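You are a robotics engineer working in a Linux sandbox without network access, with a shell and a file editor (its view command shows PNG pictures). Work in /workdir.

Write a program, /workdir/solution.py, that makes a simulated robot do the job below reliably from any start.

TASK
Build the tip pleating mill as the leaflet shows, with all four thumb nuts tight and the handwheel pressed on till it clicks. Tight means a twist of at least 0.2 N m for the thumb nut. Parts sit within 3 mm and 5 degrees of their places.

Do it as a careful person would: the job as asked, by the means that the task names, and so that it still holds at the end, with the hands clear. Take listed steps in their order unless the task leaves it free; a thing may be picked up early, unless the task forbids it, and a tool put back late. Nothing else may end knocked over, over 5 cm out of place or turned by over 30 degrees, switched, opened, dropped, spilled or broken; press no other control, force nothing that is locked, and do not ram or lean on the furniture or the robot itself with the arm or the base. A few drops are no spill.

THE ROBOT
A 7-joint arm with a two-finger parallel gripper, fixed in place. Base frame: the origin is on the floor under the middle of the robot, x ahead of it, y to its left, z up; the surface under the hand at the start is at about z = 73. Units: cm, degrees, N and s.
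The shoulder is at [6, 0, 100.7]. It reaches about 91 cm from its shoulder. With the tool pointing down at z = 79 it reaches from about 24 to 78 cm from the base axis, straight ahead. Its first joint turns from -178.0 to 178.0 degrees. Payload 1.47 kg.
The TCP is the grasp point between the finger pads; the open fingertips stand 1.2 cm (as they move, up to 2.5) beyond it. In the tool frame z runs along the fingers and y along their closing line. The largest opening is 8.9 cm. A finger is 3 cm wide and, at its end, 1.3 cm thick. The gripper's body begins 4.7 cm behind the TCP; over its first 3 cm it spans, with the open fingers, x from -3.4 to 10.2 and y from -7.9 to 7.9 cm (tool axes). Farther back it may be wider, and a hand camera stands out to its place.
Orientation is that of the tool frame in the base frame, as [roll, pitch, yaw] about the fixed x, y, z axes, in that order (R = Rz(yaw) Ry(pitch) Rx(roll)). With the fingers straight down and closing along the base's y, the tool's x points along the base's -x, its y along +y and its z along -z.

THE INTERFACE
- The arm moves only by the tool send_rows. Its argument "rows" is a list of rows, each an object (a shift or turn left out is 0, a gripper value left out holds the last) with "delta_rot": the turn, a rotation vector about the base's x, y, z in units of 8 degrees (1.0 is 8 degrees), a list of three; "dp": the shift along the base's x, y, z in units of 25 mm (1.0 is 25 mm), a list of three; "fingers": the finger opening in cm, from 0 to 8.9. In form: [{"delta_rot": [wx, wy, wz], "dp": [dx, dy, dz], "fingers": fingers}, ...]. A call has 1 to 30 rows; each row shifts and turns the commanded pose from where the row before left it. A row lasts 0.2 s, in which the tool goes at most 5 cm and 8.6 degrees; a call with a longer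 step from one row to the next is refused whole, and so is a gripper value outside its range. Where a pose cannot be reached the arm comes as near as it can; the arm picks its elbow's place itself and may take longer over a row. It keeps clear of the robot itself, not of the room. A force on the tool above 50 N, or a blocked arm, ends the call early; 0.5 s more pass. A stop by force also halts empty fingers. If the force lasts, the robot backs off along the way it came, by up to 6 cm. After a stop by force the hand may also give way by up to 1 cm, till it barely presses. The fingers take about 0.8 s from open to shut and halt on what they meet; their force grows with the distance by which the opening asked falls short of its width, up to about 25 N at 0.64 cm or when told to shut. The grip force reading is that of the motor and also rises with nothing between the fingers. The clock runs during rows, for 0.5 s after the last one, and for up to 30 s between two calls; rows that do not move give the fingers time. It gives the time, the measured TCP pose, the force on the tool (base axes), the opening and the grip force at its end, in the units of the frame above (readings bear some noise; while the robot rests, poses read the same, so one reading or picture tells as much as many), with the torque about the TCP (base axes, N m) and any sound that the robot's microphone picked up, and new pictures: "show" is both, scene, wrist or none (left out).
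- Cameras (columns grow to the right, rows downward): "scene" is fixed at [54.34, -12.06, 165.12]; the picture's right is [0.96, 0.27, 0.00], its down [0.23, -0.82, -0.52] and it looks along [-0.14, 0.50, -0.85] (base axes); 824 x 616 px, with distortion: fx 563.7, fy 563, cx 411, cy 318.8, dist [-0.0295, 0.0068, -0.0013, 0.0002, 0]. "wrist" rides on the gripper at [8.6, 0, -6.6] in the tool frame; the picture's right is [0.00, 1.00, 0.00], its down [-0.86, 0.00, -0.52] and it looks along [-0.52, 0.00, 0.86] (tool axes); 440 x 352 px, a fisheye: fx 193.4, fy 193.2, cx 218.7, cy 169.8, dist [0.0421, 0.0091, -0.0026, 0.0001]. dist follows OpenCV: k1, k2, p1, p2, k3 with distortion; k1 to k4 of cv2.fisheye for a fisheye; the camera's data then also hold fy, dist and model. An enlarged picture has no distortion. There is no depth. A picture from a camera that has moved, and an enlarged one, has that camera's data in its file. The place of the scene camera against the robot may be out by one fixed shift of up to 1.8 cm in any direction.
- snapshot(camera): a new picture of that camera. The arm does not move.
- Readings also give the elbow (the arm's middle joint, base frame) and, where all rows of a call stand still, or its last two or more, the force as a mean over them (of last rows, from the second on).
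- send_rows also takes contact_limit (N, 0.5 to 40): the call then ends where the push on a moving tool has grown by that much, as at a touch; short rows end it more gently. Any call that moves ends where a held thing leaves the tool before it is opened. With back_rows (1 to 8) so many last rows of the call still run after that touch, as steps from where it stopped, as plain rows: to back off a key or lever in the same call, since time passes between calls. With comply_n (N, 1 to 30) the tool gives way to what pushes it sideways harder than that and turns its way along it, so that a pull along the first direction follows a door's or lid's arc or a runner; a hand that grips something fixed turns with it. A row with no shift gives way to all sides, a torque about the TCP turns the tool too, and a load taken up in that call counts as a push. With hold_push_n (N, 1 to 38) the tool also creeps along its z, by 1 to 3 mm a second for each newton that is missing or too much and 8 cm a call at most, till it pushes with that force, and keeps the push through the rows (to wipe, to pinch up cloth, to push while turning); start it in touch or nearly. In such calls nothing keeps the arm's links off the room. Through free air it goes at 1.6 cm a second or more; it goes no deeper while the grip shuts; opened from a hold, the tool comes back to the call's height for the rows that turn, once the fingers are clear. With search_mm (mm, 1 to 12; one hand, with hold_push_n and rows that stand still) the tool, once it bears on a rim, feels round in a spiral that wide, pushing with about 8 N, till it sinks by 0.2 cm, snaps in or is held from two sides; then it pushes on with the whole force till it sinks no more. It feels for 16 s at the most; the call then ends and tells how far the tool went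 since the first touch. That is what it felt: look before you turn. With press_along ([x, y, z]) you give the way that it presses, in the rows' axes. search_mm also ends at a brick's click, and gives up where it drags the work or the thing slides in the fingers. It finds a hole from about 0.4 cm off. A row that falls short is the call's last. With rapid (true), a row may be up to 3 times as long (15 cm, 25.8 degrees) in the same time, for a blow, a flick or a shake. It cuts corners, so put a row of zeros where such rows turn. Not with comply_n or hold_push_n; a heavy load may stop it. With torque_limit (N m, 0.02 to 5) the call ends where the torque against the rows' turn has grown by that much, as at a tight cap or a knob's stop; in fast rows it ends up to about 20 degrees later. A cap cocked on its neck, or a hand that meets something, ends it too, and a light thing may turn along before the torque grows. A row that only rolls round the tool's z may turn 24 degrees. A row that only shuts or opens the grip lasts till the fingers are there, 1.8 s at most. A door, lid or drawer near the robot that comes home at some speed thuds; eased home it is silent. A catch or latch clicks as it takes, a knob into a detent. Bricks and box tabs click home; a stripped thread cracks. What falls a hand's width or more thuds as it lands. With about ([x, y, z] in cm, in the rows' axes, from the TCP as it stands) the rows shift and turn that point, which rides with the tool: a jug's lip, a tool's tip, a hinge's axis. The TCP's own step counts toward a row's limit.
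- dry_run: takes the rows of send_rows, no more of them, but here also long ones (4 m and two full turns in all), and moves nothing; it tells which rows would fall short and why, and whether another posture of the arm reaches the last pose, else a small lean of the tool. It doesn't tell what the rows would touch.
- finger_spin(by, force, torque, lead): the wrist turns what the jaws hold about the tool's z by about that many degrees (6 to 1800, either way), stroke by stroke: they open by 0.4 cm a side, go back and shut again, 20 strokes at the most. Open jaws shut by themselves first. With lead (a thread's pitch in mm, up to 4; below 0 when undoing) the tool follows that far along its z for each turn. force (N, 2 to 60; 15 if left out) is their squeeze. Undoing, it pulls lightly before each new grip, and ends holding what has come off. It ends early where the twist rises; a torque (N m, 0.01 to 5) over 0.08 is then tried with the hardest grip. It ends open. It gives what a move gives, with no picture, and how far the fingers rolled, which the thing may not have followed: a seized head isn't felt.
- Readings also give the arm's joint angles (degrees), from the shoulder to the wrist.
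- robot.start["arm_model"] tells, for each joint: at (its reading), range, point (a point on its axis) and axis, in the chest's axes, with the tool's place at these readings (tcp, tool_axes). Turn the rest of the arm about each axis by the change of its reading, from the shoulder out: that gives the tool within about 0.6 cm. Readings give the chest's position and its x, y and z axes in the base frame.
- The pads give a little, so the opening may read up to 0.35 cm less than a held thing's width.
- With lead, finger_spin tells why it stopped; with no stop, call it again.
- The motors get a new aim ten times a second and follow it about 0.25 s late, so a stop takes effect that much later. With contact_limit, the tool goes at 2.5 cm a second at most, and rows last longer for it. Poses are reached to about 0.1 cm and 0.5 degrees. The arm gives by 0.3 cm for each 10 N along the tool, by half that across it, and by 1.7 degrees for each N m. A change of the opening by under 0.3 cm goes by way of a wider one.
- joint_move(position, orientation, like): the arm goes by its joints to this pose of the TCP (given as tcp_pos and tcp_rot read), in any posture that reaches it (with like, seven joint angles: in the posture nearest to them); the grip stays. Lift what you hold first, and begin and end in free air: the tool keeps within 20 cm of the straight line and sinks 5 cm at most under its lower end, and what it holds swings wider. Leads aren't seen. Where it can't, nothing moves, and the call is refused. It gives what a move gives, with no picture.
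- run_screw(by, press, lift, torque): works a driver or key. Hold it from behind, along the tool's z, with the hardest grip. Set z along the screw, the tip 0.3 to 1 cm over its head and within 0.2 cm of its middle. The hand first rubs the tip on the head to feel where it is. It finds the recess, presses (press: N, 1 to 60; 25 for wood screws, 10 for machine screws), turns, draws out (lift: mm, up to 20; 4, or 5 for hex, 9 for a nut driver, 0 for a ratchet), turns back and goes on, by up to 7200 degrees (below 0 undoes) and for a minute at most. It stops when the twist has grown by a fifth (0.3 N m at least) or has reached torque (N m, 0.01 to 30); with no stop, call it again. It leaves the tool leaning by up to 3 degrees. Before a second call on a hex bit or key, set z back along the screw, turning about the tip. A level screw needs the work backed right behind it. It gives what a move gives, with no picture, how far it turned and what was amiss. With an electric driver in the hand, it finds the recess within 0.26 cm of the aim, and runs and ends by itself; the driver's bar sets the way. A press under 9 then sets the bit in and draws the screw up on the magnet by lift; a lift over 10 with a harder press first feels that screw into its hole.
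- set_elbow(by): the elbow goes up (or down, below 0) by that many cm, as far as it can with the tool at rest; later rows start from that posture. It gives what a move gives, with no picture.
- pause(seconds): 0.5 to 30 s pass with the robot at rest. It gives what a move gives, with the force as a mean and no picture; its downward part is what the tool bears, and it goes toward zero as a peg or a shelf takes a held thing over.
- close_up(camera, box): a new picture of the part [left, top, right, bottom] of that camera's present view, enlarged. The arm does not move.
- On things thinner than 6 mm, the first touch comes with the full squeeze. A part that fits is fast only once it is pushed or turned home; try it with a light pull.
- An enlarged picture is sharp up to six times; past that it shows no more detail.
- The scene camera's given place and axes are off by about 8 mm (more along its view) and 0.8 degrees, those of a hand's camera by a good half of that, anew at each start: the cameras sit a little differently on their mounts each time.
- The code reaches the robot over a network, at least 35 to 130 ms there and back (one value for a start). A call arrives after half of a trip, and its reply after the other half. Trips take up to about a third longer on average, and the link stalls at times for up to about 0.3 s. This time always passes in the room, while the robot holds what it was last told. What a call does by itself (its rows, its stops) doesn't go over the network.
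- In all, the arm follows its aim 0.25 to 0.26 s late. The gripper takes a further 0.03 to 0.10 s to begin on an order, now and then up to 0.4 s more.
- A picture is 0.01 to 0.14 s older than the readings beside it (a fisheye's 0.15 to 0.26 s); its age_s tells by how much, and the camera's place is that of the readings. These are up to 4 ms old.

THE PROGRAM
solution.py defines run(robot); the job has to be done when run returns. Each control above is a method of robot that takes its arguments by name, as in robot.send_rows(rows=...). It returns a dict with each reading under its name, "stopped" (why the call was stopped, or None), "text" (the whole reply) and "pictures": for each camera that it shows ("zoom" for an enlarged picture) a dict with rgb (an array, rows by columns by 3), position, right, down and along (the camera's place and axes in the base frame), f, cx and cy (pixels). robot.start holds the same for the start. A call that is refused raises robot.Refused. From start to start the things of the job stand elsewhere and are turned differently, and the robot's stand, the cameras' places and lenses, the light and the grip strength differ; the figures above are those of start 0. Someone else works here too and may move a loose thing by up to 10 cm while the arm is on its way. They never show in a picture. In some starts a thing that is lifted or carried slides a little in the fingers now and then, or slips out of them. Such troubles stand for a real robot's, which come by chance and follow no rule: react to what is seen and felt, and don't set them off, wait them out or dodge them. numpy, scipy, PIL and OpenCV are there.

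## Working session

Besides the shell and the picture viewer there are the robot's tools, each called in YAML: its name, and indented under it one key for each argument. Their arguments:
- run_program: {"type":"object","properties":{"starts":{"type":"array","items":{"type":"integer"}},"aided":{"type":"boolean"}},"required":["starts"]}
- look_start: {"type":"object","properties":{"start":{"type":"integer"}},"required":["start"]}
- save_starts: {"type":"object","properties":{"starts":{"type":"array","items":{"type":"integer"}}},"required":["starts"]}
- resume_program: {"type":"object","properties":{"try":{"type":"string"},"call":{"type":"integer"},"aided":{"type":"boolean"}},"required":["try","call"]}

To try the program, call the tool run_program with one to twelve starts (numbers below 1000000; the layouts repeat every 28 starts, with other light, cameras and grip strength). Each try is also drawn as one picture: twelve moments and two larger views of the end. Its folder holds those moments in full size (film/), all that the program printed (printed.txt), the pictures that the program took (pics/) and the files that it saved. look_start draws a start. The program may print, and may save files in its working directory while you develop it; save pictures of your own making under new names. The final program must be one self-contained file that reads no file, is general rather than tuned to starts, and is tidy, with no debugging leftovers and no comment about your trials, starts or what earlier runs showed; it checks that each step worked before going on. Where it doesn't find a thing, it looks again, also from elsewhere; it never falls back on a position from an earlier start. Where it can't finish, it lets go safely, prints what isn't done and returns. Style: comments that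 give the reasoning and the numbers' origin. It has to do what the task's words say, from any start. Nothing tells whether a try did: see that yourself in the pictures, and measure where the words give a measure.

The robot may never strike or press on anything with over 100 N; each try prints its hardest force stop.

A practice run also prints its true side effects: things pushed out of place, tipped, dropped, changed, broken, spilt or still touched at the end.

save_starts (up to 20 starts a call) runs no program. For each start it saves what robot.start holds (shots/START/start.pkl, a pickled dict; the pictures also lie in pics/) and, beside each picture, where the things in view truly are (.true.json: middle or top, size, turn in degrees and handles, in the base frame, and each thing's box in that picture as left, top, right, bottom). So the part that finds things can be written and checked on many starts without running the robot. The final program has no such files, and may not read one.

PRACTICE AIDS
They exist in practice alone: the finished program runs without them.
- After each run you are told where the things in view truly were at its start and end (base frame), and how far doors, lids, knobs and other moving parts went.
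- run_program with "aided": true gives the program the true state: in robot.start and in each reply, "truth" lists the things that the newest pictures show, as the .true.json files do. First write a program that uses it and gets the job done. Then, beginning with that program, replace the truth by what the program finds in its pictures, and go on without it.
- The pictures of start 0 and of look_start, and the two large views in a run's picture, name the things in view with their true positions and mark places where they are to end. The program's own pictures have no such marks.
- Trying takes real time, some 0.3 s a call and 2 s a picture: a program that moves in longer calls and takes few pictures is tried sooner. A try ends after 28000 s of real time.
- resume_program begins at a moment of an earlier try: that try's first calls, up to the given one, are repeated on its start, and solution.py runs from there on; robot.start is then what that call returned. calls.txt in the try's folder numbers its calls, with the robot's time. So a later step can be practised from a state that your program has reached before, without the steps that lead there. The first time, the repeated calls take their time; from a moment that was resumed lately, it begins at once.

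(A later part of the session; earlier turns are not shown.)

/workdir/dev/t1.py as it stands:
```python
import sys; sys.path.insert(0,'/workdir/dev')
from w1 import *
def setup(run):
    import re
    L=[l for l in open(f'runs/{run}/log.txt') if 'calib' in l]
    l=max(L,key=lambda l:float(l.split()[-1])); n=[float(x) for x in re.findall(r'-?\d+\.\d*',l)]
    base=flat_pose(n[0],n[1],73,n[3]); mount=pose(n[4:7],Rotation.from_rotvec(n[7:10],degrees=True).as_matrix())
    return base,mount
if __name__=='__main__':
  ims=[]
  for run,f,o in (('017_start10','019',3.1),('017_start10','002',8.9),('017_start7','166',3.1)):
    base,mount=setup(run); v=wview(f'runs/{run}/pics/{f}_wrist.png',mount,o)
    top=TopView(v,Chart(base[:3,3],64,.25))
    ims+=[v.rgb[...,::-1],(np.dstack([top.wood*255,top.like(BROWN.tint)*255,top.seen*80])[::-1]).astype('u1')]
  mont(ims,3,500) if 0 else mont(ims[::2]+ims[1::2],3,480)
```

run_program:
  starts: [199,206,207,208,209,210,211,212,213,214,215]

```text
start 199: the program ran to its end; ended at 1311 s after 316 calls; force stops 0; side effects: none; picture: runs/032_start199/film.png
truly, at the start (base frame, cm): brown bearing block middle [13.0, 53.0, 73.7], turned 159.0 degrees; brown bearing block middle [22.7, 66.7, 73.7], turned 30.0 degrees; white bearing block middle [18.4, 45.3, 74.5], turned -154.0 degrees; white bearing block middle [35.6, 77.8, 74.5], turned 23.0 degrees; blue bearing block middle [7.2, 64.5, 74.0], turned -29.0 degrees; blue bearing block middle [34.7, 57.8, 74.0], turned -104.0 degrees; steel roller middle [55.9, 32.1, 75.3], turned 61.0 degrees; brass roller middle [57.3, 38.1, 75.3], turned 61.0 degrees; feed guide middle [56.2, 15.1, 74.0], turned -141.0 degrees; catch tray middle [46.8, 53.2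, 74.5], turned 37.0 degrees; handwheel middle [67.9, 31.4, 76.3], turned -119.0 degrees; thumb nut middle [32.7, 50.4, 73.7], turned 30.0 degrees; thumb nut middle [27.5, 29.0, 73.7], turned -71.0 degrees; thumb nut middle [78.4, 23.8, 73.7], turned -178.0 degrees; thumb nut middle [39.8, 28.6, 73.7], turned -133.0 degrees
truly, at the end (base frame, cm): brown bearing block middle [32.8, 43.6, 77.3], turned 135.0 degrees; brown bearing block middle [40.7, 35.7, 77.3], turned -45.0 degrees; white bearing block middle [32.8, 43.6, 79.6], turned -45.0 degrees; white bearing block middle [40.7, 35.7, 79.6], turned -45.0 degrees; blue bearing block middle [40.7, 35.6, 82.1], turned -45.0 degrees; blue bearing block middle [32.8, 43.6, 82.1], turned 134.0 degrees; steel roller middle [37.9, 38.5, 78.1], turned 45.0 degrees; brass roller middle [36.7, 39.7, 81.1], turned 45.0 degrees; feed guide middle [32.4, 35.3, 80.0], turned -45.0 degrees; catch tray middle [41.8, 44.7, 75.7], turned 135.0 degrees; handwheel middle [43.6, 32.7, 78.1], turned -135.0 degrees; thumb nut middle [34.8, 45.5, 83.8], turned 8.0 degrees; thumb nut middle [30.8, 41.6, 83.8], turned -97.0 degrees; thumb nut middle [38.7, 33.7, 83.8], turned -176.0 degrees; thumb nut middle [42.7, 37.6, 83.8], turned -155.0 degrees
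[118] take blue block False o 3.08 J7 79/78 off [ 0.1  -0.13  6.53]
[120] survey wrist blue [-14.  11.]>[-11.  18.] missing - 1.6s
[120] examine blue block False
[135] make_out blue block sup 0.71/0.71 4 [-10.9  18.    0. ] rest 0 tilt 0 
[135] examine blue block False
[151] confirm blue block True 2 sup 0.65 [-0.04  0.05  0.18] 
steps 15 calls 316 real 1945 cpu 154

start 206: the program ran to its end; ended at 1321 s after 303 calls; force stops 0; side effects: none; picture: runs/032_start206/film.png
truly, at the start (base frame, cm): brown bearing block middle [54.3, 47.6, 73.7], turned -159.0 degrees; brown bearing block middle [27.2, 69.5, 73.7], turned -95.0 degrees; white bearing block middle [21.5, 42.0, 74.5], turned -12.0 degrees; white bearing block middle [30.9, 42.7, 74.5], turned -35.0 degrees; blue bearing block middle [21.9, 55.5, 74.0], turned -89.0 degrees; blue bearing block middle [15.3, 69.1, 74.0], turned 89.0 degrees; steel roller middle [57.1, 22.9, 75.3], turned 53.0 degrees; brass roller middle [59.4, 28.6, 75.3], turned 53.0 degrees; feed guide middle [68.9, 3.4, 74.0], turned 64.0 degrees; catch tray middle [38.1, 53.6, 74.5], turned -168.0 degrees; handwheel middle [68.8, 20.6, 76.3], turned -127.0 degrees; thumb nut middle [52.9, 15.4, 73.7], turned -37.0 degrees; thumb nut middle [55.0, 9.2, 73.7], turned -170.0 degrees; thumb nut middle [47.7, 18.1, 73.7], turned 149.0 degrees; thumb nut middle [63.1, 37.5, 73.7], turned 158.0 degrees
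truly, at the end (base frame, cm): brown bearing block middle [36.3, 40.1, 77.3], turned 135.0 degrees; brown bearing block middle [44.3, 32.2, 77.3], turned -45.0 degrees; white bearing block middle [44.3, 32.1, 79.6], turned -45.0 degrees; white bearing block middle [36.3, 40.1, 79.6], turned -45.0 degrees; blue bearing block middle [36.4, 40.1, 82.1], turned -45.0 degrees; blue bearing block middle [44.3, 32.1, 82.1], turned 135.0 degrees; steel roller middle [41.3, 35.1, 78.1], turned 45.0 degrees; brass roller middle [40.3, 36.1, 81.1], turned 45.0 degrees; feed guide middle [36.0, 31.7, 80.0], turned -45.0 degrees; catch tray middle [45.5, 41.2, 75.7], turned 135.0 degrees; handwheel middle [47.1, 29.4, 78.1], turned -135.0 degrees; thumb nut middle [34.4, 38.0, 83.8], turned -28.0 degrees; thumb nut middle [42.3, 30.1, 83.8], turned -164.0 degrees; thumb nut middle [46.2, 34.1, 83.8], turned 111.0 degrees; thumb nut middle [38.3, 42.0, 83.8], turned 162.0 degrees
[78] take white block False o 8.88 J7 105/94 off [-0.03  0.13  6.6 ]
[82] survey wrist white[-11.  -2.]>[-20.   2.] missing - 1.7s
[82] examine white block False
[97] make_out white block sup 0.75/0.75 4 [-19.6   1.7   3. ] rest 0 tilt 0 
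[97] examine white block False
steps 15 calls 303 real 1952 cpu 172

start 207: the program ran to its end; ended at 1433 s after 340 calls; force stops 0; side effects: none; picture: runs/032_start207/film.png
truly, at the start (base frame, cm): brown bearing block middle [33.0, 34.6, 73.7], turned 51.0 degrees; brown bearing block middle [34.8, 42.6, 73.7], turned 32.0 degrees; white bearing block middle [19.2, 48.9, 74.5], turned -107.0 degrees; white bearing block middle [57.8, 37.7, 74.5], turned -158.0 degrees; blue bearing block middle [49.5, 38.7, 74.0], turned -132.0 degrees; blue bearing block middle [20.7, 33.4, 74.0], turned 89.0 degrees; steel roller middle [66.8, 10.9, 75.3], turned 45.0 degrees; brass roller middle [69.9, 16.2, 75.3], turned 45.0 degrees; feed guide middle [65.1, -4.3, 74.0], turned 134.0 degrees; catch tray middle [41.2, 53.8, 74.5], turned 168.0 degrees; handwheel middle [78.1, 6.9, 76.3], turned -135.0 degrees; thumb nut middle [59.0, 7.0, 73.7], turned 40.0 degrees; thumb nut middle [65.3, 26.9, 73.7], turned 136.0 degrees; thumb nut middle [66.8, -13.7, 73.7], turned 167.0 degrees; thumb nut middle [39.2, 9.9, 73.7], turned -94.0 degrees
truly, at the end (base frame, cm): brown bearing block middle [43.4, 25.9, 77.3], turned 134.0 degrees; brown bearing block middle [51.4, 18.0, 77.3], turned -45.0 degrees; white bearing block middle [51.4, 18.0, 79.6], turned -45.0 degrees; white bearing block middle [43.4, 25.9, 79.6], turned -45.0 degrees; blue bearing block middle [43.5, 25.8, 82.1], turned 135.0 degrees; blue bearing block middle [51.4, 18.0, 82.1], turned 135.0 degrees; steel roller middle [48.5, 20.8, 78.1], turned 45.0 degrees; brass roller middle [47.5, 21.9, 81.1], turned 45.0 degrees; feed guide middle [43.0, 17.5, 80.0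], turned -45.0 degrees; catch tray middle [52.5, 27.0, 75.7], turned 135.0 degrees; handwheel middle [54.2, 15.1, 78.1], turned -135.0 degrees; thumb nut middle [41.4, 23.9, 83.8], turned 33.0 degrees; thumb nut middle [53.3, 20.0, 83.8], turned 53.0 degrees; thumb nut middle [49.4, 16.0, 83.8], turned 69.0 degrees; thumb nut middle [45.4, 27.9, 83.8], turned -117.0 degrees
[47] make_out brown block sup 0.74/0.74 4 [-0.1  1.   1.2] rest 0 tilt 0 
[74] make_out brown block sup 0.67/0.67 4 [-19.3   2.1   0. ] rest 0 tilt 0 
[74] examine brown block False
[162] confirm blue block True 2 sup 0.71 [ 0.06 -0.01  0.  ] 
[179] confirm blue block True 2 sup 0.63 [0.02 0.13 0.25] 
[310] SLIP feed guide [19.54 -5.91 10.42] o 0.0
[314] survey wrist +feed [24. -7.] missing - 2.1s
[323] make_out feed guide sup 0.66/0.66 4 [24.2 -6.5  0. ] rest 0 tilt 0 
steps 15 calls 340 real 2116 cpu 230

start 208: the program ran to its end; ended at 1275 s after 296 calls; force stops 0; side effects: none; picture: runs/032_start208/film.png
truly, at the start (base frame, cm): brown bearing block middle [40.7, 51.8, 73.7], turned 62.0 degrees; brown bearing block middle [48.2, 40.5, 73.7], turned 125.0 degrees; white bearing block middle [26.3, 33.6, 74.5], turned 129.0 degrees; white bearing block middle [22.1, 37.4, 74.5], turned 103.0 degrees; blue bearing block middle [32.9, 40.8, 74.0], turned -80.0 degrees; blue bearing block middle [29.3, 28.0, 74.0], turned -44.0 degrees; steel roller middle [66.8, 10.9, 75.3], turned 45.0 degrees; brass roller middle [69.9, 16.2, 75.3], turned 45.0 degrees; feed guide middle [73.4, -9.5, 74.0], turned 169.0 degrees; catch tray middle [24.2, 51.5, 74.5], turned -3.0 degrees; handwheel middle [78.1, 6.9, 76.3], turned -135.0 degrees; thumb nut middle [62.9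, 25.7, 73.7], turned -167.0 degrees; thumb nut middle [55.2, 9.5, 73.7], turned 29.0 degrees; thumb nut middle [56.2, 2.0, 73.7], turned -153.0 degrees; thumb nut middle [49.5, 7.4, 73.7], turned -160.0 degrees
truly, at the end (base frame, cm): brown bearing block middle [51.4, 18.0, 77.3], turned 135.0 degrees; brown bearing block middle [43.4, 25.9, 77.3], turned 135.0 degrees; white bearing block middle [43.4, 25.9, 79.6], turned 135.0 degrees; white bearing block middle [51.3, 18.0, 79.6], turned 135.0 degrees; blue bearing block middle [51.4, 18.0, 82.1], turned -45.0 degrees; blue bearing block middle [43.5, 25.9, 82.1], turned -45.0 degrees; steel roller middle [48.4, 20.9, 78.1], turned 45.0 degrees; brass roller middle [47.4, 21.9, 81.1], turned 45.0 degrees; feed guide middle [43.0, 17.6, 80.0], turned -45.0 degrees; catch tray middle [52.5, 27.1, 75.7], turned -45.0 degrees; handwheel middle [54.1, 15.2, 78.1], turned -135.0 degrees; thumb nut middle [45.4, 27.9, 83.8], turned 174.0 degrees; thumb nut middle [53.3, 20.0, 83.8], turned -25.0 degrees; thumb nut middle [49.4, 16.0, 83.8], turned -129.0 degrees; thumb nut middle [41.4, 23.9, 83.8], turned 174.0 degrees
[133] survey wrist thumb[ 12. -10.]>[12. -8.] missing - 0.7s
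[189] felt thumb nut [' [-0.07, -0.05, -0.65]'] stopped in row 5: it sank and bears agai
[262] SLIP feed guide [29.23 -3.9   9.29] o 0.02
[266] survey wrist +feed [38. -4.] missing - 2.2s
[275] make_out feed guide sup 0.60/0.60 4 [37.9 -4.2 -0.1] rest 0 tilt 2 
[285] hold feed guide SLID sup 0.67/0.70 d [-0.03 -0.02  0.27] rot -0.0 
[290] felt feed guide [' [-0.07, -0.11, -1.16]'] stopped in row 5: it sank and bears agai
steps 15 calls 296 real 1817 cpu 159

start 209: the program ran to its end; ended at 1357 s after 328 calls; force stops 0; side effects: none; picture: runs/032_start209/film.png
truly, at the start (base frame, cm): brown bearing block middle [27.6, 41.9, 73.7], turned 176.0 degrees; brown bearing block middle [18.4, 53.1, 73.7], turned -2.0 degrees; white bearing block middle [37.2, 75.5, 74.5], turned 142.0 degrees; white bearing block middle [33.1, 54.2, 74.5], turned -169.0 degrees; blue bearing block middle [43.9, 64.4, 74.0], turned -75.0 degrees; blue bearing block middle [51.3, 59.6, 74.0], turned -133.0 degrees; steel roller middle [61.3, 27.4, 75.3], turned 47.0 degrees; brass roller middle [64.3, 32.8, 75.3], turned 47.0 degrees; feed guide middle [63.7, 10.2, 74.0], turned -170.0 degrees; catch tray middle [25.3, 62.3, 74.5], turned 1.0 degrees; handwheel middle [72.8, 23.7, 76.3], turned -133.0 degrees; thumb nut middle [59.7, 19.4, 73.7], turned 158.0 degrees; thumb nut middle [75.0, 10.4, 73.7], turned -116.0 degrees; thumb nut middle [58.2, 60.7, 73.7], turned -56.0 degrees; thumb nut middle [50.0, 23.9, 73.7], turned 4.0 degrees
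truly, at the end (base frame, cm): brown bearing block middle [43.5, 47.1, 77.3], turned 135.0 degrees; brown bearing block middle [51.4, 39.2, 77.3], turned -45.0 degrees; white bearing block middle [51.4, 39.2, 79.6], turned 135.0 degrees; white bearing block middle [43.4, 47.2, 79.6], turned 135.0 degrees; blue bearing block middle [51.4, 39.1, 82.1], turned -45.0 degrees; blue bearing block middle [43.4, 47.1, 82.1], turned -45.0 degrees; steel roller middle [48.5, 42.1, 78.1], turned 45.0 degrees; brass roller middle [47.4, 43.1, 81.1], turned 45.0 degrees; feed guide middle [43.0, 38.7, 80.0], turned -45.0 degrees; catch tray middle [52.6, 48.3, 75.7], turned -45.0 degrees; handwheel middle [54.2, 36.4, 78.1], turned -135.0 degrees; thumb nut middle [41.4, 45.1, 83.8], turned 157.0 degrees; thumb nut middle [49.3, 37.2, 83.8], turned -144.0 degrees; thumb nut middle [45.4, 49.1, 83.8], turned -111.0 degrees; thumb nut middle [53.3, 41.2, 83.8], turned 4.0 degrees
[33] take brown block False o 3.09 J7 0/-11 off [-0.05 -0.04  6.31]
[35] survey wrist brown[-27. -13.]>[-22. -12.] missing - 1.8s
[35] examine brown block False
[50] make_out brown block sup 0.63/0.63 4 [-22.3 -11.8   0. ] rest 0 tilt 0 
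[50] examine brown block False
[119] make_out white block sup 0.76/0.76 4 [-18.   -8.7   3. ] rest 0 tilt 0 
[119] examine white block False
steps 15 calls 328 real 2004 cpu 187

start 210: the program ran to its end; ended at 1389 s after 297 calls; force stops 0; side effects: none; picture: runs/032_start210/film.png
truly, at the start (base frame, cm): brown bearing block middle [27.1, 49.3, 73.7], turned 60.0 degrees; brown bearing block middle [49.8, 48.4, 73.7], turned 68.0 degrees; white bearing block middle [39.6, 54.4, 74.5], turned -172.0 degrees; white bearing block middle [59.3, 45.1, 74.5], turned -56.0 degrees; blue bearing block middle [32.7, 33.4, 74.0], turned 86.0 degrees; blue bearing block middle [35.1, 45.9, 74.0], turned -26.0 degrees; steel roller middle [66.8, 17.9, 75.3], turned 45.0 degrees; brass roller middle [69.9, 23.3, 75.3], turned 45.0 degrees; feed guide middle [52.1, 13.7, 74.0], turned 68.0 degrees; catch tray middle [35.3, 20.9, 74.5], turned 137.0 degrees; handwheel middle [78.1, 14.0, 76.3], turned -135.0 degrees; thumb nut middle [79.3, 24.3, 73.7], turned 93.0 degrees; thumb nut middle [40.2, 14.9, 73.7], turned 14.0 degrees; thumb nut middle [59.8, -0.1, 73.7], turned -7.0 degrees; thumb nut middle [76.2, 2.8, 73.7], turned 129.0 degrees; roller board middle [70.4, 18.7, 73.6], turned -45.0 degrees
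truly, at the end (base frame, cm): brown bearing block middle [51.4, 25.0, 77.3], turned 135.0 degrees; brown bearing block middle [43.4, 33.0, 77.3], turned 135.0 degrees; white bearing block middle [51.4, 25.0, 79.6], turned 135.0 degrees; white bearing block middle [43.5, 33.0, 79.6], turned -45.0 degrees; blue bearing block middle [43.4, 33.0, 82.1], turned -45.0 degrees; blue bearing block middle [51.4, 25.0, 82.1], turned -45.0 degrees; steel roller middle [48.4, 27.9, 78.1], turned 45.0 degrees; brass roller middle [47.5, 28.9, 81.1], turned 45.0 degrees; feed guide middle [43.0, 24.7, 80.0], turned -45.0 degrees; catch tray middle [52.6, 34.0, 75.7], turned 135.0 degrees; handwheel middle [54.2, 22.2, 78.1], turned -135.0 degrees; thumb nut middle [53.3, 27.0, 83.8], turned 107.0 degrees; thumb nut middle [45.4, 34.9, 83.8], turned 18.0 degrees; thumb nut middle [41.4, 31.0, 83.8], turned 16.0 degrees; thumb nut middle [49.4, 23.1, 83.8], turned 69.0 degrees
[112] felt blue block [' [-0.13, -0.11, -3.19]'] stopped in row 5: it sank and bears agai
[249] felt handwheel [': [-0.73, 0.81, -0.13]'] stopped in row 5: it sank and bears agai
steps 15 calls 297 real 2079 cpu 135

start 211: the program ran to its end; ended at 1257 s after 305 calls; force stops 0; side effects: none; picture: runs/032_start211/film.png
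truly, at the start (base frame, cm): brown bearing block middle [57.7, 49.6, 73.7], turned -152.0 degrees; brown bearing block middle [44.5, 61.8, 73.7], turned -60.0 degrees; white bearing block middle [33.2, 49.0, 74.5], turned -157.0 degrees; white bearing block middle [37.6, 38.5, 74.5], turned -35.0 degrees; blue bearing block middle [20.4, 51.7, 74.0], turned 126.0 degrees; blue bearing block middle [49.2, 55.7, 74.0], turned -132.0 degrees; steel roller middle [72.9, 15.7, 75.3], turned 58.0 degrees; brass roller middle [74.7, 21.6, 75.3], turned 58.0 degrees; feed guide middle [63.1, 6.3, 74.0], turned -91.0 degrees; catch tray middle [28.8, 40.6, 74.5], turned -127.0 degrees; handwheel middle [84.8, 14.3, 76.3], turned -122.0 degrees; thumb nut middle [55.1, 20.8, 73.7], turned -98.0 degrees; thumb nut middle [67.7, 34.2, 73.7], turned -155.0 degrees; thumb nut middle [87.6, 26.1, 73.7], turned 47.0 degrees; thumb nut middle [53.1, 15.0, 73.7], turned 82.0 degrees
truly, at the end (base frame, cm): brown bearing block middle [47.0, 36.5, 77.3], turned -45.0 degrees; brown bearing block middle [54.9, 28.6, 77.3], turned -45.0 degrees; white bearing block middle [54.9, 28.6, 79.6], turned 135.0 degrees; white bearing block middle [47.0, 36.5, 79.6], turned -45.0 degrees; blue bearing block middle [54.8, 28.5, 82.1], turned 135.0 degrees; blue bearing block middle [47.0, 36.5, 82.1], turned -45.0 degrees; steel roller middle [52.0, 31.5, 78.1], turned 45.0 degrees; brass roller middle [51.0, 32.5, 81.1], turned 45.0 degrees; feed guide middle [46.6, 28.2, 80.0], turned -45.0 degrees; catch tray middle [56.1, 37.7, 75.7], turned -45.0 degrees; handwheel middle [57.7, 25.8, 78.1], turned -135.0 degrees; thumb nut middle [48.9, 38.5, 83.8], turned -117.0 degrees; thumb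 nut middle [56.8, 30.6, 83.8], turned 172.0 degrees; thumb nut middle [52.9, 26.6, 83.8], turned 41.0 degrees; thumb nut middle [45.0, 34.5, 83.8], turned 65.0 degrees
[85] felt white block [' [-0.07, -0.03, -4.87]'] stopped in row 5: it sank and bears agai
[134] felt blue block [' [-0.02, -0.09, -0.44]'] stopped in row 5: it sank and bears agai
steps 15 calls 305 real 1900 cpu 144

start 212: the program ran to its end; ended at 1268 s after 292 calls; force stops 0; side effects: none; picture: runs/032_start212/film.png
truly, at the start (base frame, cm): brown bearing block middle [48.6, 22.1, 73.7], turned -176.0 degrees; brown bearing block middle [10.6, 61.6, 73.7], turned 147.0 degrees; white bearing block middle [31.1, 79.0, 74.5], turned 40.0 degrees; white bearing block middle [31.2, 65.6, 74.5], turned -75.0 degrees; blue bearing block middle [26.1, 58.4, 74.0], turned 47.0 degrees; blue bearing block middle [56.8, 52.1, 74.0], turned 150.0 degrees; steel roller middle [66.3, 26.4, 75.3], turned 48.0 degrees; brass roller middle [69.1, 31.9, 75.3], turned 48.0 degrees; feed guide middle [65.9, 11.7, 74.0], turned 39.0 degrees; catch tray middle [45.6, 59.9, 74.5], turned -153.0 degrees; handwheel middle [77.8, 23.1, 76.3], turned -132.0 degrees; thumb nut middle [55.0, 17.0, 73.7], turned -139.0 degrees; thumb nut middle [29.6, 45.3, 73.7], turned -164.0 degrees; thumb nut middle [36.0, 50.0, 73.7], turned -77.0 degrees; thumb nut middle [83.8, 30.6, 73.7], turned 81.0 degrees
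truly, at the end (base frame, cm): brown bearing block middle [39.8, 43.5, 77.3], turned -45.0 degrees; brown bearing block middle [47.8, 35.6, 77.3], turned 135.0 degrees; white bearing block middle [47.7, 35.7, 79.6], turned 135.0 degrees; white bearing block middle [39.9, 43.5, 79.6], turned -45.0 degrees; blue bearing block middle [47.8, 35.6, 82.1], turned 135.0 degrees; blue bearing block middle [39.8, 43.5, 82.1], turned 135.0 degrees; steel roller middle [44.8, 38.5, 78.1], turned 45.0 degrees; brass roller middle [43.8, 39.6, 81.1], turned 45.0 degrees; feed guide middle [39.4, 35.2, 80.0], turned -45.0 degrees; catch tray middle [48.9, 44.7, 75.7], turned -45.0 degrees; handwheel middle [50.6, 32.8, 78.1], turned -135.0 degrees; thumb nut middle [49.8, 37.6, 83.8], turned 140.0 degrees; thumb nut middle [37.9, 41.6, 83.8], turned 166.0 degrees; thumb nut middle [41.9, 45.5, 83.8], turned -111.0 degrees; thumb nut middle [45.8, 33.7, 83.8], turned 93.0 degrees
[70] felt white block [': [0.02, -0.09, -0.06]'] 
steps 15 calls 292 real 1922 cpu 130

start 213: the program ran to its end; ended at 1280 s after 293 calls; force stops 0; side effects: none; picture: runs/032_start213/film.png
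truly, at the start (base frame, cm): brown bearing block middle [36.6, 61.7, 73.7], turned -149.0 degrees; brown bearing block middle [35.9, 42.3, 73.7], turned 121.0 degrees; white bearing block middle [55.2, 44.9, 74.5], turned -103.0 degrees; white bearing block middle [9.3, 48.4, 74.5], turned 95.0 degrees; blue bearing block middle [50.2, 52.6, 74.0], turned 174.0 degrees; blue bearing block middle [29.6, 35.9, 74.0], turned 19.0 degrees; steel roller middle [72.6, 18.5, 75.3], turned 55.0 degrees; brass roller middle [74.8, 24.2, 75.3], turned 55.0 degrees; feed guide middle [64.1, -2.3, 74.0], turned 89.0 degrees; catch tray middle [28.4, 52.1, 74.5], turned -77.0 degrees; handwheel middle [84.4, 16.4, 76.3], turned -126.0 degrees; thumb nut middle [55.3, 7.9, 73.7], turned 78.0 degrees; thumb nut middle [48.2, 6.1, 73.7], turned -155.0 degrees; thumb nut middle [34.8, 21.1, 73.7], turned 124.0 degrees; thumb nut middle [41.1, 13.5, 73.7], turned -132.0 degrees
truly, at the end (base frame, cm): brown bearing block middle [51.4, 25.0, 77.3], turned 135.0 degrees; brown bearing block middle [43.5, 32.9, 77.3], turned 135.0 degrees; white bearing block middle [43.4, 32.9, 79.6], turned -45.0 degrees; white bearing block middle [51.3, 25.0, 79.6], turned 135.0 degrees; blue bearing block middle [51.3, 25.1, 82.1], turned -45.0 degrees; blue bearing block middle [43.5, 33.0, 82.1], turned -45.0 degrees; steel roller middle [48.4, 28.0, 78.1], turned 45.0 degrees; brass roller middle [47.4, 28.9, 81.1], turned 45.0 degrees; feed guide middle [43.0, 24.7, 80.0], turned -45.0 degrees; catch tray middle [52.6, 34.1, 75.7], turned -45.0 degrees; handwheel middle [54.2, 22.2, 78.1], turned -135.0 degrees; thumb nut middle [49.4, 23.1, 83.8], turned 76.0 degrees; thumb nut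 middle [41.4, 31.0, 83.8], turned 174.0 degrees; thumb nut middle [45.4, 34.9, 83.8], turned 110.0 degrees; thumb nut middle [53.3, 27.0, 83.8], turned -140.0 degrees
[12] survey wrist steel[25. 11.]>[24. 10.] brass[24. 18.]>[22. 16.] missing - 1.4s
[130] HOLD UNSEEN thumb nut sup 0.41/0.42 d [-0.02  0.02 -0.  ] rot -0.0
[161] felt thumb nut [': [-0.12, 0.04, -0.68]'] stopped in row 5: it sank and bears agai
[221] survey wrist handw[36. 18.]>[34. 18.] missing - 0.6s
[234] make_out handwheel sup 0.57/0.57 4 [34.  16.9  3.2] rest 0 tilt 0 
[234] examine handwheel False
steps 15 calls 293 real 1836 cpu 164

start 214: the program ran to its end; ended at 1305 s after 286 calls; force stops 0; side effects: none; picture: runs/032_start214/film.png
truly, at the start (base frame, cm): brown bearing block middle [24.8, 47.9, 73.7], turned 151.0 degrees; brown bearing block middle [38.8, 39.4, 73.7], turned 155.0 degrees; white bearing block middle [34.3, 30.7, 74.5], turned -21.0 degrees; white bearing block middle [50.6, 38.5, 74.5], turned 78.0 degrees; blue bearing block middle [45.0, 50.6, 74.0], turned 62.0 degrees; blue bearing block middle [30.8, 43.2, 74.0], turned 146.0 degrees; steel roller middle [65.8, 10.2, 75.3], turned 39.0 degrees; brass roller middle [69.5, 15.2, 75.3], turned 39.0 degrees; feed guide middle [62.2, -1.5, 74.0], turned 79.0 degrees; catch tray middle [24.8, 36.1, 74.5], turned 75.0 degrees; handwheel middle [76.7, 5.1, 76.3], turned -141.0 degrees; thumb nut middle [62.1, 27.6, 73.7], turned 40.0 degrees; thumb nut middle [46.3, 1.0, 73.7], turned -132.0 degrees; thumb nut middle [50.3, 7.5, 73.7], turned -26.0 degrees; thumb nut middle [53.1, -7.6, 73.7], turned 39.0 degrees
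truly, at the end (base frame, cm): brown bearing block middle [51.3, 18.0, 77.3], turned 135.0 degrees; brown bearing block middle [43.4, 25.9, 77.3], turned 135.0 degrees; white bearing block middle [43.4, 25.9, 79.6], turned -45.0 degrees; white bearing block middle [51.4, 18.0, 79.6], turned 135.0 degrees; blue bearing block middle [51.3, 18.0, 82.1], turned 135.0 degrees; blue bearing block middle [43.4, 25.9, 82.1], turned 135.0 degrees; steel roller middle [48.4, 20.9, 78.1], turned 45.0 degrees; brass roller middle [47.4, 21.9, 81.1], turned 45.0 degrees; feed guide middle [43.0, 17.5, 80.0], turned -44.0 degrees; catch tray middle [52.3, 27.1, 75.7], turned -45.0 degrees; handwheel middle [54.2, 15.2, 78.1], turned -135.0 degrees; thumb nut middle [45.4, 27.9, 83.8], turned -20.0 degrees; thumb nut middle [41.4, 23.9, 83.8], turned -168.0 degrees; thumb nut middle [53.3, 20.0, 83.8], turned -42.0 degrees; thumb nut middle [49.4, 16.0, 83.8], turned -59.0 degrees
[100] confirm brass roller True 2 sup 0.53 [ 0.07  0.02 -0.12] 
[109] hold blue block SLID sup 0.78/0.78 d [-0.02 -0.    0.2 ] rot -0.0 
[243] hold catch tray SLID sup 0.47/0.55 d [ 0.07 -0.    0.29] rot 3.7 
[257] SLIP feed guide [ 27.39 -10.74   6.12] o 0.0
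[261] survey wrist +feed [28. -9.] missing - 2.4s
[270] make_out feed guide sup 0.60/0.60 4 [27.8 -9.3  0. ] rest 0 tilt 0 
steps 15 calls 286 real 1985 cpu 175

start 215: the program ran to its end; ended at 2774 s after 804 calls; force stops 0; side effects: none; picture: runs/032_start215/film.png
truly, at the start (base frame, cm): brown bearing block middle [21.7, 40.8, 73.7], turned -151.0 degrees; brown bearing block middle [9.5, 64.3, 73.7], turned 138.0 degrees; white bearing block middle [36.5, 49.7, 74.5], turned 7.0 degrees; white bearing block middle [48.6, 48.9, 74.5], turned -48.0 degrees; blue bearing block middle [21.1, 60.3, 74.0], turned 127.0 degrees; blue bearing block middle [33.7, 62.0, 74.0], turned -4.0 degrees; steel roller middle [60.9, 23.5, 75.3], turned 46.0 degrees; brass roller middle [64.0, 28.9, 75.3], turned 46.0 degrees; feed guide middle [77.1, 33.7, 74.0], turned 47.0 degrees; catch tray middle [25.1, 47.0, 74.5], turned 137.0 degrees; handwheel middle [72.3, 19.7, 76.3], turned -134.0 degrees; thumb nut middle [32.9, 23.1, 73.7], turned 79.0 degrees; thumb nut middle [44.1, 22.1, 73.7], turned -159.0 degrees; thumb nut middle [28.5, 29.6, 73.7], turned -33.0 degrees; thumb nut middle [53.7, 22.0, 73.7], turned -138.0 degrees
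truly, at the end (base frame, cm): brown bearing block middle [36.3, 40.0, 77.3], turned -44.0 degrees; brown bearing block middle [44.3, 32.1, 77.3], turned 136.0 degrees; white bearing block middle [36.3, 40.0, 79.6], turned -44.0 degrees; white bearing block middle [44.3, 32.1, 79.6], turned -44.0 degrees; blue bearing block middle [44.3, 32.1, 82.1], turned 136.0 degrees; blue bearing block middle [36.3, 40.0, 82.1], turned -45.0 degrees; steel roller middle [41.3, 35.1, 78.1], turned 45.0 degrees; brass roller middle [40.4, 36.0, 81.1], turned 45.0 degrees; feed guide middle [35.9, 31.7, 80.0], turned -44.0 degrees; catch tray middle [45.3, 41.2, 75.7], turned 135.0 degrees; handwheel middle [47.1, 29.4, 78.1], turned -135.0 degrees; thumb nut middle [38.3, 42.0, 83.8], turned 37.0 degrees; thumb nut middle [42.3, 30.1, 83.8], turned -179.0 degrees; thumb nut middle [34.4, 38.0, 83.8], turned -128.0 degrees; thumb nut middle [46.2, 34.1, 83.8], turned -145.0 degrees
[730] HOLD UNSEEN feed guide sup 0.40/0.44 d [-0.09  0.2   0.08] rot -0.0
[756] make_out feed guide sup 0.58/0.58 4 [-0.3 -6.2  6. ] rest 0 tilt 1 
[756] confirm feed guide False 5 sup 0.58 [-0.26  0.04 -0.04] 
[762] HOLD UNSEEN feed guide sup 0.40/0.43 d [-0.06  0.2   0.05] rot -0.0
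[765] hold feed guide SLID sup 0.47/0.49 d [-0.    0.21  0.17] rot -0.0 
[784] make_out feed guide sup 0.61/0.61 4 [-0.3 -6.2  6. ] rest 0 tilt 1 
[784] confirm feed guide False 5 sup 0.61 [-0.26  0.04 -0.04] 
[790] HOLD UNSEEN feed guide sup 0.42/0.44 d [-0.07  0.2   0.06] rot -0.0
steps 15 calls 804 real 4021 cpu 864
```

```bash
cd /workdir; grep -n calib runs/032_start215/log.txt; grep "confirm" runs/032_start215/log.txt | cut -c1-120 | head -24;  grep -n "feed guide" runs/032_start215/log.txt | head -24 | cut -c1-150; echo; tail -12 runs/032_start215/log.txt | cut -c1-150; echo; head -50 runs/031_start196/log.txt | cut -c1-190
```

```text
3:[13 23s] calib base [40.35 36.01 72.83] -43.03 mount [-0.04 -0.14  0.54] [-0.28  0.02 -1.51] sup 0.41
4:[13 23s] calib base [40.03 35.69 72.36] 136.15 mount [-0.11  0.21  1.21] [ 0.42 -0.05 -0.69] sup 0.28
[49 112s] !! confirm brown block True 5 sup 0.67 [0.02 0.19 0.01] 
[70 185s] !! confirm brown block True 2 sup 0.46 [ 0.03 -0.25 -0.11] 
[202 553s] confirm steel roller True 1 sup 0.49 [ 0.    0.18 -0.01] 
[220 590s] confirm white block True 1 sup 0.71 [ 0.17  0.12 -0.06] 
[252 646s] !! confirm white block True 5 sup 0.52 [-0.01 -0.16  0.03] 
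[266 701s] confirm brass roller True 1 sup 0.54 [ 0.05  0.19 -0.07] 
[294 752s] !! confirm blue block True 5 sup 0.47 [-0.03  0.15  0.02] 
[312 812s] confirm blue block True 1 sup 0.74 [ 0.06  0.01 -0.1 ] 
[349 1062s] confirm thumb nut True 1 sup 0.69 [0.21 0.11 0.01] 
[404 1341s] !! confirm thumb nut True 6 sup 0.38 [ 0.05 -0.05  0.  ] 
[477 1731s] !! confirm thumb nut True 2 sup 0.46 [-0.13  0.13  0.02] 
[503 1935s] confirm thumb nut True 1 sup 0.66 [ 0.06 -0.15 -0.07] 
[519 1974s] confirm handwheel True 1 sup 0.68 [-0.05 -0.1  -0.12] 
[567 2100s] !! confirm catch tray False 5 sup 0.64 [ 0.34 -0.06 -0.05] 
[600 2192s] !! confirm catch tray False 5 sup 0.61 [ 0.36 -0.03 -0.03] 
[662 2366s] !! confirm feed guide False 5 sup 0.60 [-0.26  0.03 -0.04] 
[694 2452s] !! confirm feed guide False 5 sup 0.60 [-0.25 -0.   -0.02] 
[724 2535s] !! confirm feed guide False 5 sup 0.62 [-0.22  0.   -0.02] 
[756 2621s] !! confirm feed guide False 5 sup 0.58 [-0.26  0.04 -0.04] 
[784 2702s] !! confirm feed guide False 5 sup 0.61 [-0.26  0.04 -0.04] 
[802 2766s] confirm feed guide True 1 sup 0.69 [-0.06 -0.07 -0.22] 
305:[620 2258s] plan feed guide   [27.3 23.8  0. ] aside[44. -8.  0.] w7.2 lean 15 spin 26 slack 0.6 cost 11.4 (1.6s)
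306:[623 2290s] examine feed guide True sup 0.60 rest 0 tilt 0 moved [ 0.66 -1.26  0.  ] 
307:[623 2290s] plan feed guide   [28.7 23.3  0. ] aside[44. -8.  0.] w7.2 lean 15 spin 27 slack 0.5 cost 10.9 (1.3s)
308:[626 2298s] grip feed guide  sup 0.44/0.45 d [-0.07  0.24  0.14] rot 0.0 
309:[627 2301s] take feed guide True o 7.21 J7 -26/-27 off [-0.68 -0.09  1.9 ]
310:[629 2305s] !! hold feed guide SLID sup 0.54/0.51 d [ 0.21  0.09 -0.18] rot -0.0 
312:[632 2312s] plan feed guide   [43.6 -7.8  0. ] direct w0.8 lean 0 spin 60 slack 12.4 cost 2.9 (1.0s)
313:[635 2318s] examine feed guide True sup 0.57 rest 0 tilt 0 moved [0.14 0.02 0.  ] 
314:[635 2318s] plan feed guide   [43.7 -7.7  0. ] direct w0.8 lean 0 spin 60 slack 12.3 cost 2.4 (0.7s)
315:[638 2325s] grip feed guide  sup 0.44/0.45 d [ 0.05  0.19 -0.15] rot -0.0 
316:[639 2328s] take feed guide True o 0.8 J7 -58/-60 off [0.   0.05 2.09]
317:[641 2332s] hold feed guide  sup 0.59/0.62 d [-0.03  0.    0.03] rot 0.0 
319:[645 2342s] push feed guide True short -0.03 F [-4.   2.1  5.1]
320:[662 2366s] !! make_out feed guide sup 0.60/0.60 4 [-0.3 -6.2  6. ] rest 0 tilt 1 
321:[662 2366s] !! confirm feed guide False 5 sup 0.60 [-0.26  0.03 -0.04] 
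322:[662 2366s] plan feed guide   [-0.3 -6.2  6. ] direct w0.8 lean 1 spin 1 slack 29.3 cost 3.5 (0.9s)
323:[665 2402s] examine feed guide True sup 0.55 rest 0 tilt 1 moved [-0.   -0.01 -0.  ] 
324:[665 2402s] plan feed guide   [-0.3 -6.2  6. ] direct w0.8 lean 1 spin 1 slack 29.5 cost 2.9 (0.9s)
325:[668 2410s] !! HOLD UNSEEN feed guide sup 0.41/0.43 d [-0.06  0.2   0.06] rot 0.0
326:[668 2410s] grip feed guide  sup 0.41/0.43 d [-0.06  0.2   0.06] rot 0.0 
327:[669 2412s] take feed guide True o 0.81 J7 -0/-1 off [-0.   -0.11  1.94]
328:[671 2415s] hold feed guide  sup 0.56/0.57 d [ 0.05 -0.01 -0.01] rot 0.0 
332:[677 2427s] push feed guide True short 0.11 F [-2.2  1.9  0.7]
333:[694 2452s] !! make_out feed guide sup 0.60/0.60 4 [-0.2 -6.2  6. ] rest 0 tilt 1 

[784 2702s] plan feed guide   [-0.3 -6.2  6. ] direct w0.8 lean 1 spin 1 slack 29.3 cost 3.5 (0.8s)
[787 2738s] examine feed guide True sup 0.55 rest 0 tilt 2 moved [-0.01 -0.01  0.  ] 
[787 2738s] plan feed guide   [-0.3 -6.2  6. ] direct w0.8 lean 2 spin 1 slack 29.6 cost 2.9 (1.1s)
[790 2745s] !! HOLD UNSEEN feed guide sup 0.42/0.44 d [-0.07  0.2   0.06] rot -0.0
[790 2745s] grip feed guide  sup 0.42/0.44 d [-0.07  0.2   0.06] rot -0.0 
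[791 2748s] take feed guide True o 0.8 J7 -0/-1 off [-0.08 -0.07  1.92]
[793 2751s] hold feed guide  sup 0.55/0.57 d [ 0.03 -0.01 -0.01] rot -0.0 
[795 2753s]     send_rows ['stopped in row 20: the force on the tool changed by as much as was asked; the commanded pose now lies on the r'] F [0.7, 0
[797 2759s]     send_rows ['stopped in row 5: the force on the tool changed by as much as was asked; the commanded pose now lies on the ro'] F [-1.5, 
[799 2762s]     send_rows ['stopped in row 2: the force on the tool changed by as much as was asked; the commanded pose now lies on the ro'] F [-2.3, 
[799 2763s] push feed guide True short 0.08 F [-2.3  3.3 -1. ]
[802 2766s] confirm feed guide True 1 sup 0.69 [-0.06 -0.07 -0.22] 

[12 24s] calib base [43.83 39.59 72.91] -45.30 mount [-0.34 -0.07  0.64] [-0.35 -0.21 -0.15] sup 0.56
[12 24s] calib base [43.49 39.29 72.49] 134.01 mount [0.02 0.46 1.32] [ 0.63 -0.91  0.32] sup 0.29
[12 24s] survey scene 15 missing - 7.3s
[12 24s] plan brown block  [-8.7 16.7  0. ] aside[-34.  -4.   0.] w1.8 lean 15 spin 139 slack 5.6 cost 8.3 (0.7s)
[16 50s] examine brown block True sup 0.72 rest 0 tilt 0 moved [-0.09 -0.06  0.  ] 
[16 50s] plan brown block  [-8.7 16.6  0. ] direct w1.8 lean 0 spin 143 slack 1.1 cost 7.4 (0.6s)
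[17 50s]     send_rows ['stopped in row 16: the force on the tool changed by as much as was asked; the commanded pose now lies on the r'] F [0.2, -0.1, 0.4] o 3.07
[19 59s] !! take brown block False o 3.05 J7 -132/-143 off [-0.03 -0.04  6.47]
[19 59s] plan brown block  [-8.7 16.6  0. ] aside[-34.  -4.   0.] w1.8 lean 30 spin 133 slack 9.4 cost 9.5 (1.6s)
[21 63s] !! survey wrist brown[-9. 17.]>[-6. 16.] missing - 1.3s
[34 83s] !! make_out brown block sup 0.66/0.66 4 [-5.8 16.4  0. ] rest 0 tilt 0 
[34 83s] !! examine brown block False
[34 83s] plan brown block  [-5.8 16.4  0. ] direct w1.8 lean 0 spin 148 slack 1.7 cost 8.9 (0.4s)
[38 124s] examine brown block True sup 0.65 rest 0 tilt 0 moved [ 0.   -0.01  0.  ] 
[38 124s] plan brown block  [-5.8 16.4  0. ] direct w1.8 lean 0 spin 148 slack 1.7 cost 8.4 (0.6s)
[39 124s]     send_rows ['stopped in row 15: the force on the tool changed by as much as was asked; the commanded pose now lies on the r'] F [0.2, -0.6, 0.4] o 3.11
[41 132s] !! take brown block False o 3.11 J7 -137/-148 off [ 0.16 -0.22  6.41]
[41 132s] plan brown block  [-5.8 16.4  0. ] aside[-35.  -4.   0.] w1.8 lean 30 spin 139 slack 10.6 cost 11.7 (1.1s)
[56 156s] !! make_out brown block sup 0.64/0.64 4 [-5.8 16.5  0. ] rest 0 tilt 0 
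[56 156s] !! examine brown block False
[56 156s] plan brown block  [-5.8 16.5  0. ] aside[-34.  -5.   0.] w1.8 lean 30 spin 140 slack 10.6 cost 11.9 (1.1s)
[60 196s] examine brown block True sup 0.63 rest 0 tilt 0 moved [-0.01 -0.04  0.  ] 
[60 196s] plan brown block  [-5.8 16.4  0. ] aside[-34.  -5.   0.] w1.8 lean 30 spin 139 slack 10.6 cost 11.6 (1.0s)
[63 205s] !! take brown block False o 3.13 J7 -100/-138 off [-0.03  0.18  6.42]
[63 205s] plan brown block  [-5.8 16.4  0. ] aside[-34.  -5.   0.] w1.8 lean 30 spin -41 slack 10.6 cost 13.9 (1.0s)
[79 235s] !! make_out brown block sup 0.64/0.64 4 [-5.8 16.4  0. ] rest 0 tilt 0 
[79 235s] !! examine brown block False
[79 235s] plan brown block  [-5.8 16.4  0. ] aside[-34.  -5.   0.] w7.6 lean 15 spin 63 slack 3.7 cost 16.1 (1.3s)
[82 270s] examine brown block True sup 0.65 rest 0 tilt 0 moved [-0.01  0.   -0.  ] 
[82 270s] plan brown block  [-5.8 16.4  0. ] aside[-34.  -5.   0.] w7.6 lean 15 spin 63 slack 3.7 cost 15.7 (1.1s)
[85 279s] grip brown block  sup 0.61/0.61 d [-0.02  0.    0.03] rot -0.0 
[86 282s] take brown block True o 7.6 J7 -57/-63 off [-0.39 -0.1   1.9 ]
[88 286s] hold brown block  sup 0.72/0.73 d [-0.    0.01  0.01] rot 0.0 
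[89 286s]     send_rows ['stopped in row 26: the force on the tool changed by as much as was asked; the commanded pose now lies on the r'] F [0.2, 0.5, -0.6] o 7.6
[91 296s] plan brown block  [-34.2  -4.7   0. ] direct w1.8 lean 0 spin -51 slack 11.0 cost 3.8 (0.7s)
[106 321s] !! make_out brown block sup 0.63/0.63 4 [-34.2  -4.8   0. ] rest 0 tilt 0 
[106 321s] !! examine brown block False
[106 321s] plan brown block  [-34.2  -4.8   0. ] direct w1.8 lean 0 spin 129 slack 11.1 cost 3.9 (0.6s)
[109 351s] examine brown block True sup 0.63 rest 0 tilt 0 moved [ 0.02 -0.    0.  ] 
[109 351s] plan brown block  [-34.2  -4.8   0. ] direct w1.8 lean 0 spin 129 slack 11.1 cost 3.8 (0.6s)
[112 357s] grip brown block  sup 0.67/0.66 d [-0.04  0.    0.03] rot -0.0 
[113 360s] take brown block True o 1.8 J7 -111/-129 off [-0.05  0.08  2.04]
[115 366s] hold brown block  sup 0.76/0.76 d [-0.01 -0.    0.11] rot -0.0 
[117 369s]     send_rows ['stopped in row 30: the force on the tool changed by as much as was asked; the commanded pose now lies on the r'] F [0.0, 0.1, 0.1] o 1.8
[117 376s] push brown block True short 0.11 F [0.  0.1 0.1]
[120 379s] confirm brown block True 1 sup 0.75 [ 0.01 -0.13 -0.15] 
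[120 379s] plan brown block  [ 0.3 17.1  0. ] aside[-34.  -5.   0.] w7.6 lean 15 spin -148 slack 6.3 cost 10.3 (1.5s)
[123 387s] examine brown block True sup 0.72 rest 0 tilt 0 moved [ 0.07 -0.04  0.  ] 
[123 387s] plan brown block  [ 0.4 17.1  0. ] aside[-34.  -5.   0.] w7.6 lean 15 spin -149 slack 6.3 cost 9.6 (1.5s)
[126 396s] grip brown block  sup 0.61/0.60 d [-0.14  0.01  0.06] rot -0.0 
```

```bash
cd /workdir && grep -h "calib" runs/03[012]*/log.txt | awk '{s=$NF; if (NR%2==1){a=$0; sa=s} else {print (s>sa? $0: a)}}' | cut -c1-130; sed -n '14,20p;37,42p;59,64p' runs/031_start196/calls.txt | cut -c1-260; ls runs/032_start215/pics | head -30; cat dev/e4.py | head -40
```

```text
[12 22s] calib base [43.85 39.67 72.9 ] -45.56 mount [0.02 0.31 0.12] [-0.23 -0.37  0.23] sup 0.50
[12 22s] calib base [40.28 36.06 72.93] -44.67 mount [-0.3  -0.45  0.64] [-0.45 -0.21 -0.29] sup 0.57
[13 23s] calib base [40.26 29.08 72.94] -44.77 mount [-0.32 -0.14 -0.44] [ 0.35 -0.08 -0.11] sup 0.57
[13 22s] calib base [40.24 36.05 72.9 ] -44.83 mount [ 0.3   0.29 -0.09] [0.09 0.23 0.18] sup 0.52
[13 22s] calib base [43.79 32.47 72.89] -45.08 mount [-0.43 -0.25 -0.3 ] [ 0.06 -0.16 -0.4 ] sup 0.52
[12 22s] calib base [47.33 28.97 72.93] -44.85 mount [-0.02 -0.54 -0.95] [0.27 0.24 0.01] sup 0.59
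[13 23s] calib base [44.    6.95 72.93] -90.30 mount [-0.39 -0.5  -0.13] [0.28 0.08 0.74] sup 0.58
[13 22s] calib base [36.69 39.64 72.84] -44.97 mount [-0.21  0.28  0.25] [-0.01  0.4  -0.66] sup 0.56
[13 24s] calib base [47.37 21.97 72.96] -45.19 mount [ 0.57  0.07 -0.27] [ 0.08 -0.26  0.08] sup 0.49
[12 22s] calib base [40.3  36.04 72.95] -45.12 mount [ 0.25 -0.55  0.43] [ 0.16 -0.05  0.88] sup 0.60
[12 24s] calib base [43.83 39.59 72.91] -45.30 mount [-0.34 -0.07  0.64] [-0.35 -0.21 -0.15] sup 0.56
[12 24s] calib base [44.    6.94 72.9 ] -89.59 mount [0.  0.3 0.8] [-0.93  0.39 -0.1 ] sup 0.55
[12 23s] calib base [54.07 -2.96 72.95] -90.17 mount [-0.34  0.53  0.47] [-0.38  0.04  0.57] sup 0.56
[12 24s] calib base [36.73 39.64 72.93] -45.35 mount [ 0.09 -0.12 -0.58] [-0.4  -0.25  0.54] sup 0.52
[12 22s] calib base [43.84 39.59 72.89] -44.75 mount [-0.2   0.42 -0.46] [-0.32 -0.5   0.08] sup 0.58
[12 22s] calib base [47.41 21.95 72.95] -45.62 mount [ 0.38 -0.39 -0.25] [ 0.24 -0.41  0.47] sup 0.55
[13 23s] calib base [43.83 32.48 72.89] -44.64 mount [0.15 0.06 0.81] [0.22 0.36 0.03] sup 0.55
[13 25s] calib base [40.29 28.98 72.87] -44.81 mount [-0.09 -0.11  0.81] [ 0.19 -0.22 -0.4 ] sup 0.57
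[12 22s] calib base [43.86 39.64 72.91] -44.98 mount [-0.06 -0.35 -0.02] [-0.19 -0.26  0.15] sup 0.54
[15 26s] calib base [43.86 32.53 72.87] -45.00 mount [ 0.41 -0.33 -0.93] [-0.11  0.15  0.33] sup 0.57
[12 24s] calib base [36.72 39.64 72.91] -45.37 mount [ 0.1  -0.12 -0.56] [-0.4  -0.26  0.55] sup 0.53
[12 23s] calib base [40.31 36.09 72.88] -44.98 mount [ 0.1  -0.04 -0.69] [ 0.09  0.19 -0.16] sup 0.59
[12 22s] calib base [47.42 21.9  72.9 ] -44.93 mount [-0.09  0.28  0.18] [ 0.19 -0.11 -0.47] sup 0.56
[13 24s] calib base [47.39 22.03 72.9 ] -45.18 mount [0.18 0.09 1.  ] [ 0.09 -0.11  0.08] sup 0.51
[12 23s] calib base [47.41 43.14 72.89] -45.11 mount [0.3  0.29 0.38] [-0.11  0.2   0.43] sup 0.54
[12 23s] calib base [47.41 29.01 72.9 ] -45.24 mount [ 0.02 -0.09 -0.22] [-0.17 -0.58  0.29] sup 0.50
[12 22s] calib base [50.91 32.55 72.9 ] -44.67 mount [-0.51  0.54 -0.24] [ 0.06  0.2  -0.3 ] sup 0.58
[12 23s] calib base [43.76 39.53 72.87] -44.92 mount [-0.3   0.48  0.35] [ 0.09  0.43 -0.52] sup 0.58
[12 23s] calib base [47.4  28.96 72.89] -45.00 mount [-0.05  0.3   1.53] [ 0.14  0.21 -0.5 ] sup 0.54
[13 23s] calib base [47.33 21.93 72.85] -44.52 mount [ 0.24 -0.21 -0.52] [-0.82  0.1  -0.41] sup 0.50
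[13 23s] calib base [40.35 36.01 72.83] -43.03 mount [-0.04 -0.14  0.54] [-0.28  0.02 -1.51] sup 0.41
14 50.3 s send_rows
15 50.4 s snapshot
16 51.9 s close_up
17 57.0 s send_rows
18 57.8 s send_rows
19 58.9 s send_rows
20 62.8 s send_rows
37 123.8 s snapshot
38 125.1 s close_up
39 130.2 s send_rows
40 131.0 s send_rows
41 132.0 s send_rows
42 136.0 s send_rows
59 196.2 s snapshot
60 197.3 s close_up
61 202.9 s send_rows
62 203.7 s send_rows
63 204.8 s send_rows
64 212.6 s send_rows
000_scene.json
000_scene.png
000_wrist.json
000_wrist.png
002_wrist.json
002_wrist.png
003_zoom.json
003_zoom.png
006_wrist.json
006_wrist.png
007_zoom.json
007_zoom.png
010_wrist.json
010_wrist.png
011_zoom.json
011_zoom.png
015_wrist.json
015_wrist.png
016_zoom.json
016_zoom.png
019_wrist.json
019_wrist.png
020_zoom.json
020_zoom.png
024_zoom.json
024_zoom.png
028_zoom.json
028_zoom.png
044_zoom.json
044_zoom.png
# offline survey regression: scene + first wrist views of earlier runs, optionally with a gain on the pictures
import sys; sys.path.insert(0,'/workdir/dev')
from t1 import *
import re
gain=float(sys.argv[1]); which=sys.argv[2]
N={'brown bearing block': 'brown block', 'white bearing block': 'white block', 'blue bearing block': 'blue block'}
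def truth(k):
    out=[]
    for c in ('scene','wrist'):
        t=json.load(open(f'shots/{k%28}/pics/000_{c}.true.json'))
        t=t if isinstance(t,list) else t['things']
        for x in t:
            m=np.array(x.get('centre',x.get('middle')));n=N.get(x['name'],x['name'])
            if not any(n==a and np.linalg.norm(m-b)<.5 for a,b in out): out.append((n,m))
    return out
def g(p,on):
    if on: p['rgb']=np.clip(p['rgb']*gain,0,255).astype('u1')
    return p
sh=np.array([6,0,100.7])
for run in sys.argv[3:]:
    run=os.path.basename(run); k=int(run.split('start')[1]); base,mount=setup(run); tr=truth(k)
    v=View(g(load(f'runs/{run}/pics/000_scene.png'),'s' in which)); seen=find_base(v,sh)
    if seen is not None: v.set_mount(inverse(v.T)@base@inverse(seen)@v.T)
    b=Bench(base,sh); msg=[]
    def state(tag):
        miss=[p.kind.name for p in b.parts if p.T is None]
        bad=[(p.kind.name,apply(inverse(base),p.middle).round(0)[:2].tolist()) for p in b.parts if p.T is not None and min([np.linalg.norm(p.middle-m) for n,m in tr if n==p.kind.name]+[99])>1.5]
        if miss or bad: msg.append(f'{tag}: {miss or ""} {"BAD "+str(bad) if bad else ""}')
    if 'n' not in which: b.survey(v,True); state('scene' if seen is not None else 'scene NOBASE')
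    for i,f in enumerate(sorted(glob.glob(f'runs/{run}/pics/*_wrist.png'))[1:5]):
        p=g(load(f),'w' in which); tool=View(p).given@inverse(CAMERA); w=View(p,mount,(hand_screen(8.9),tool))
        if i==0 and find_base(w,sh) is None: msg.append('wrist NOBASE')
        b.survey(w); 
        if 'n' not in which or i==3: state(f'w{i}')
    print(run,'|'.join(msg),'room %.1f'%(b.room_behind[b.zone]<0).mean() if 0 else 'unk %.3f'%(b.room_behind[b.zone]<0).mean(),flush=True)
```

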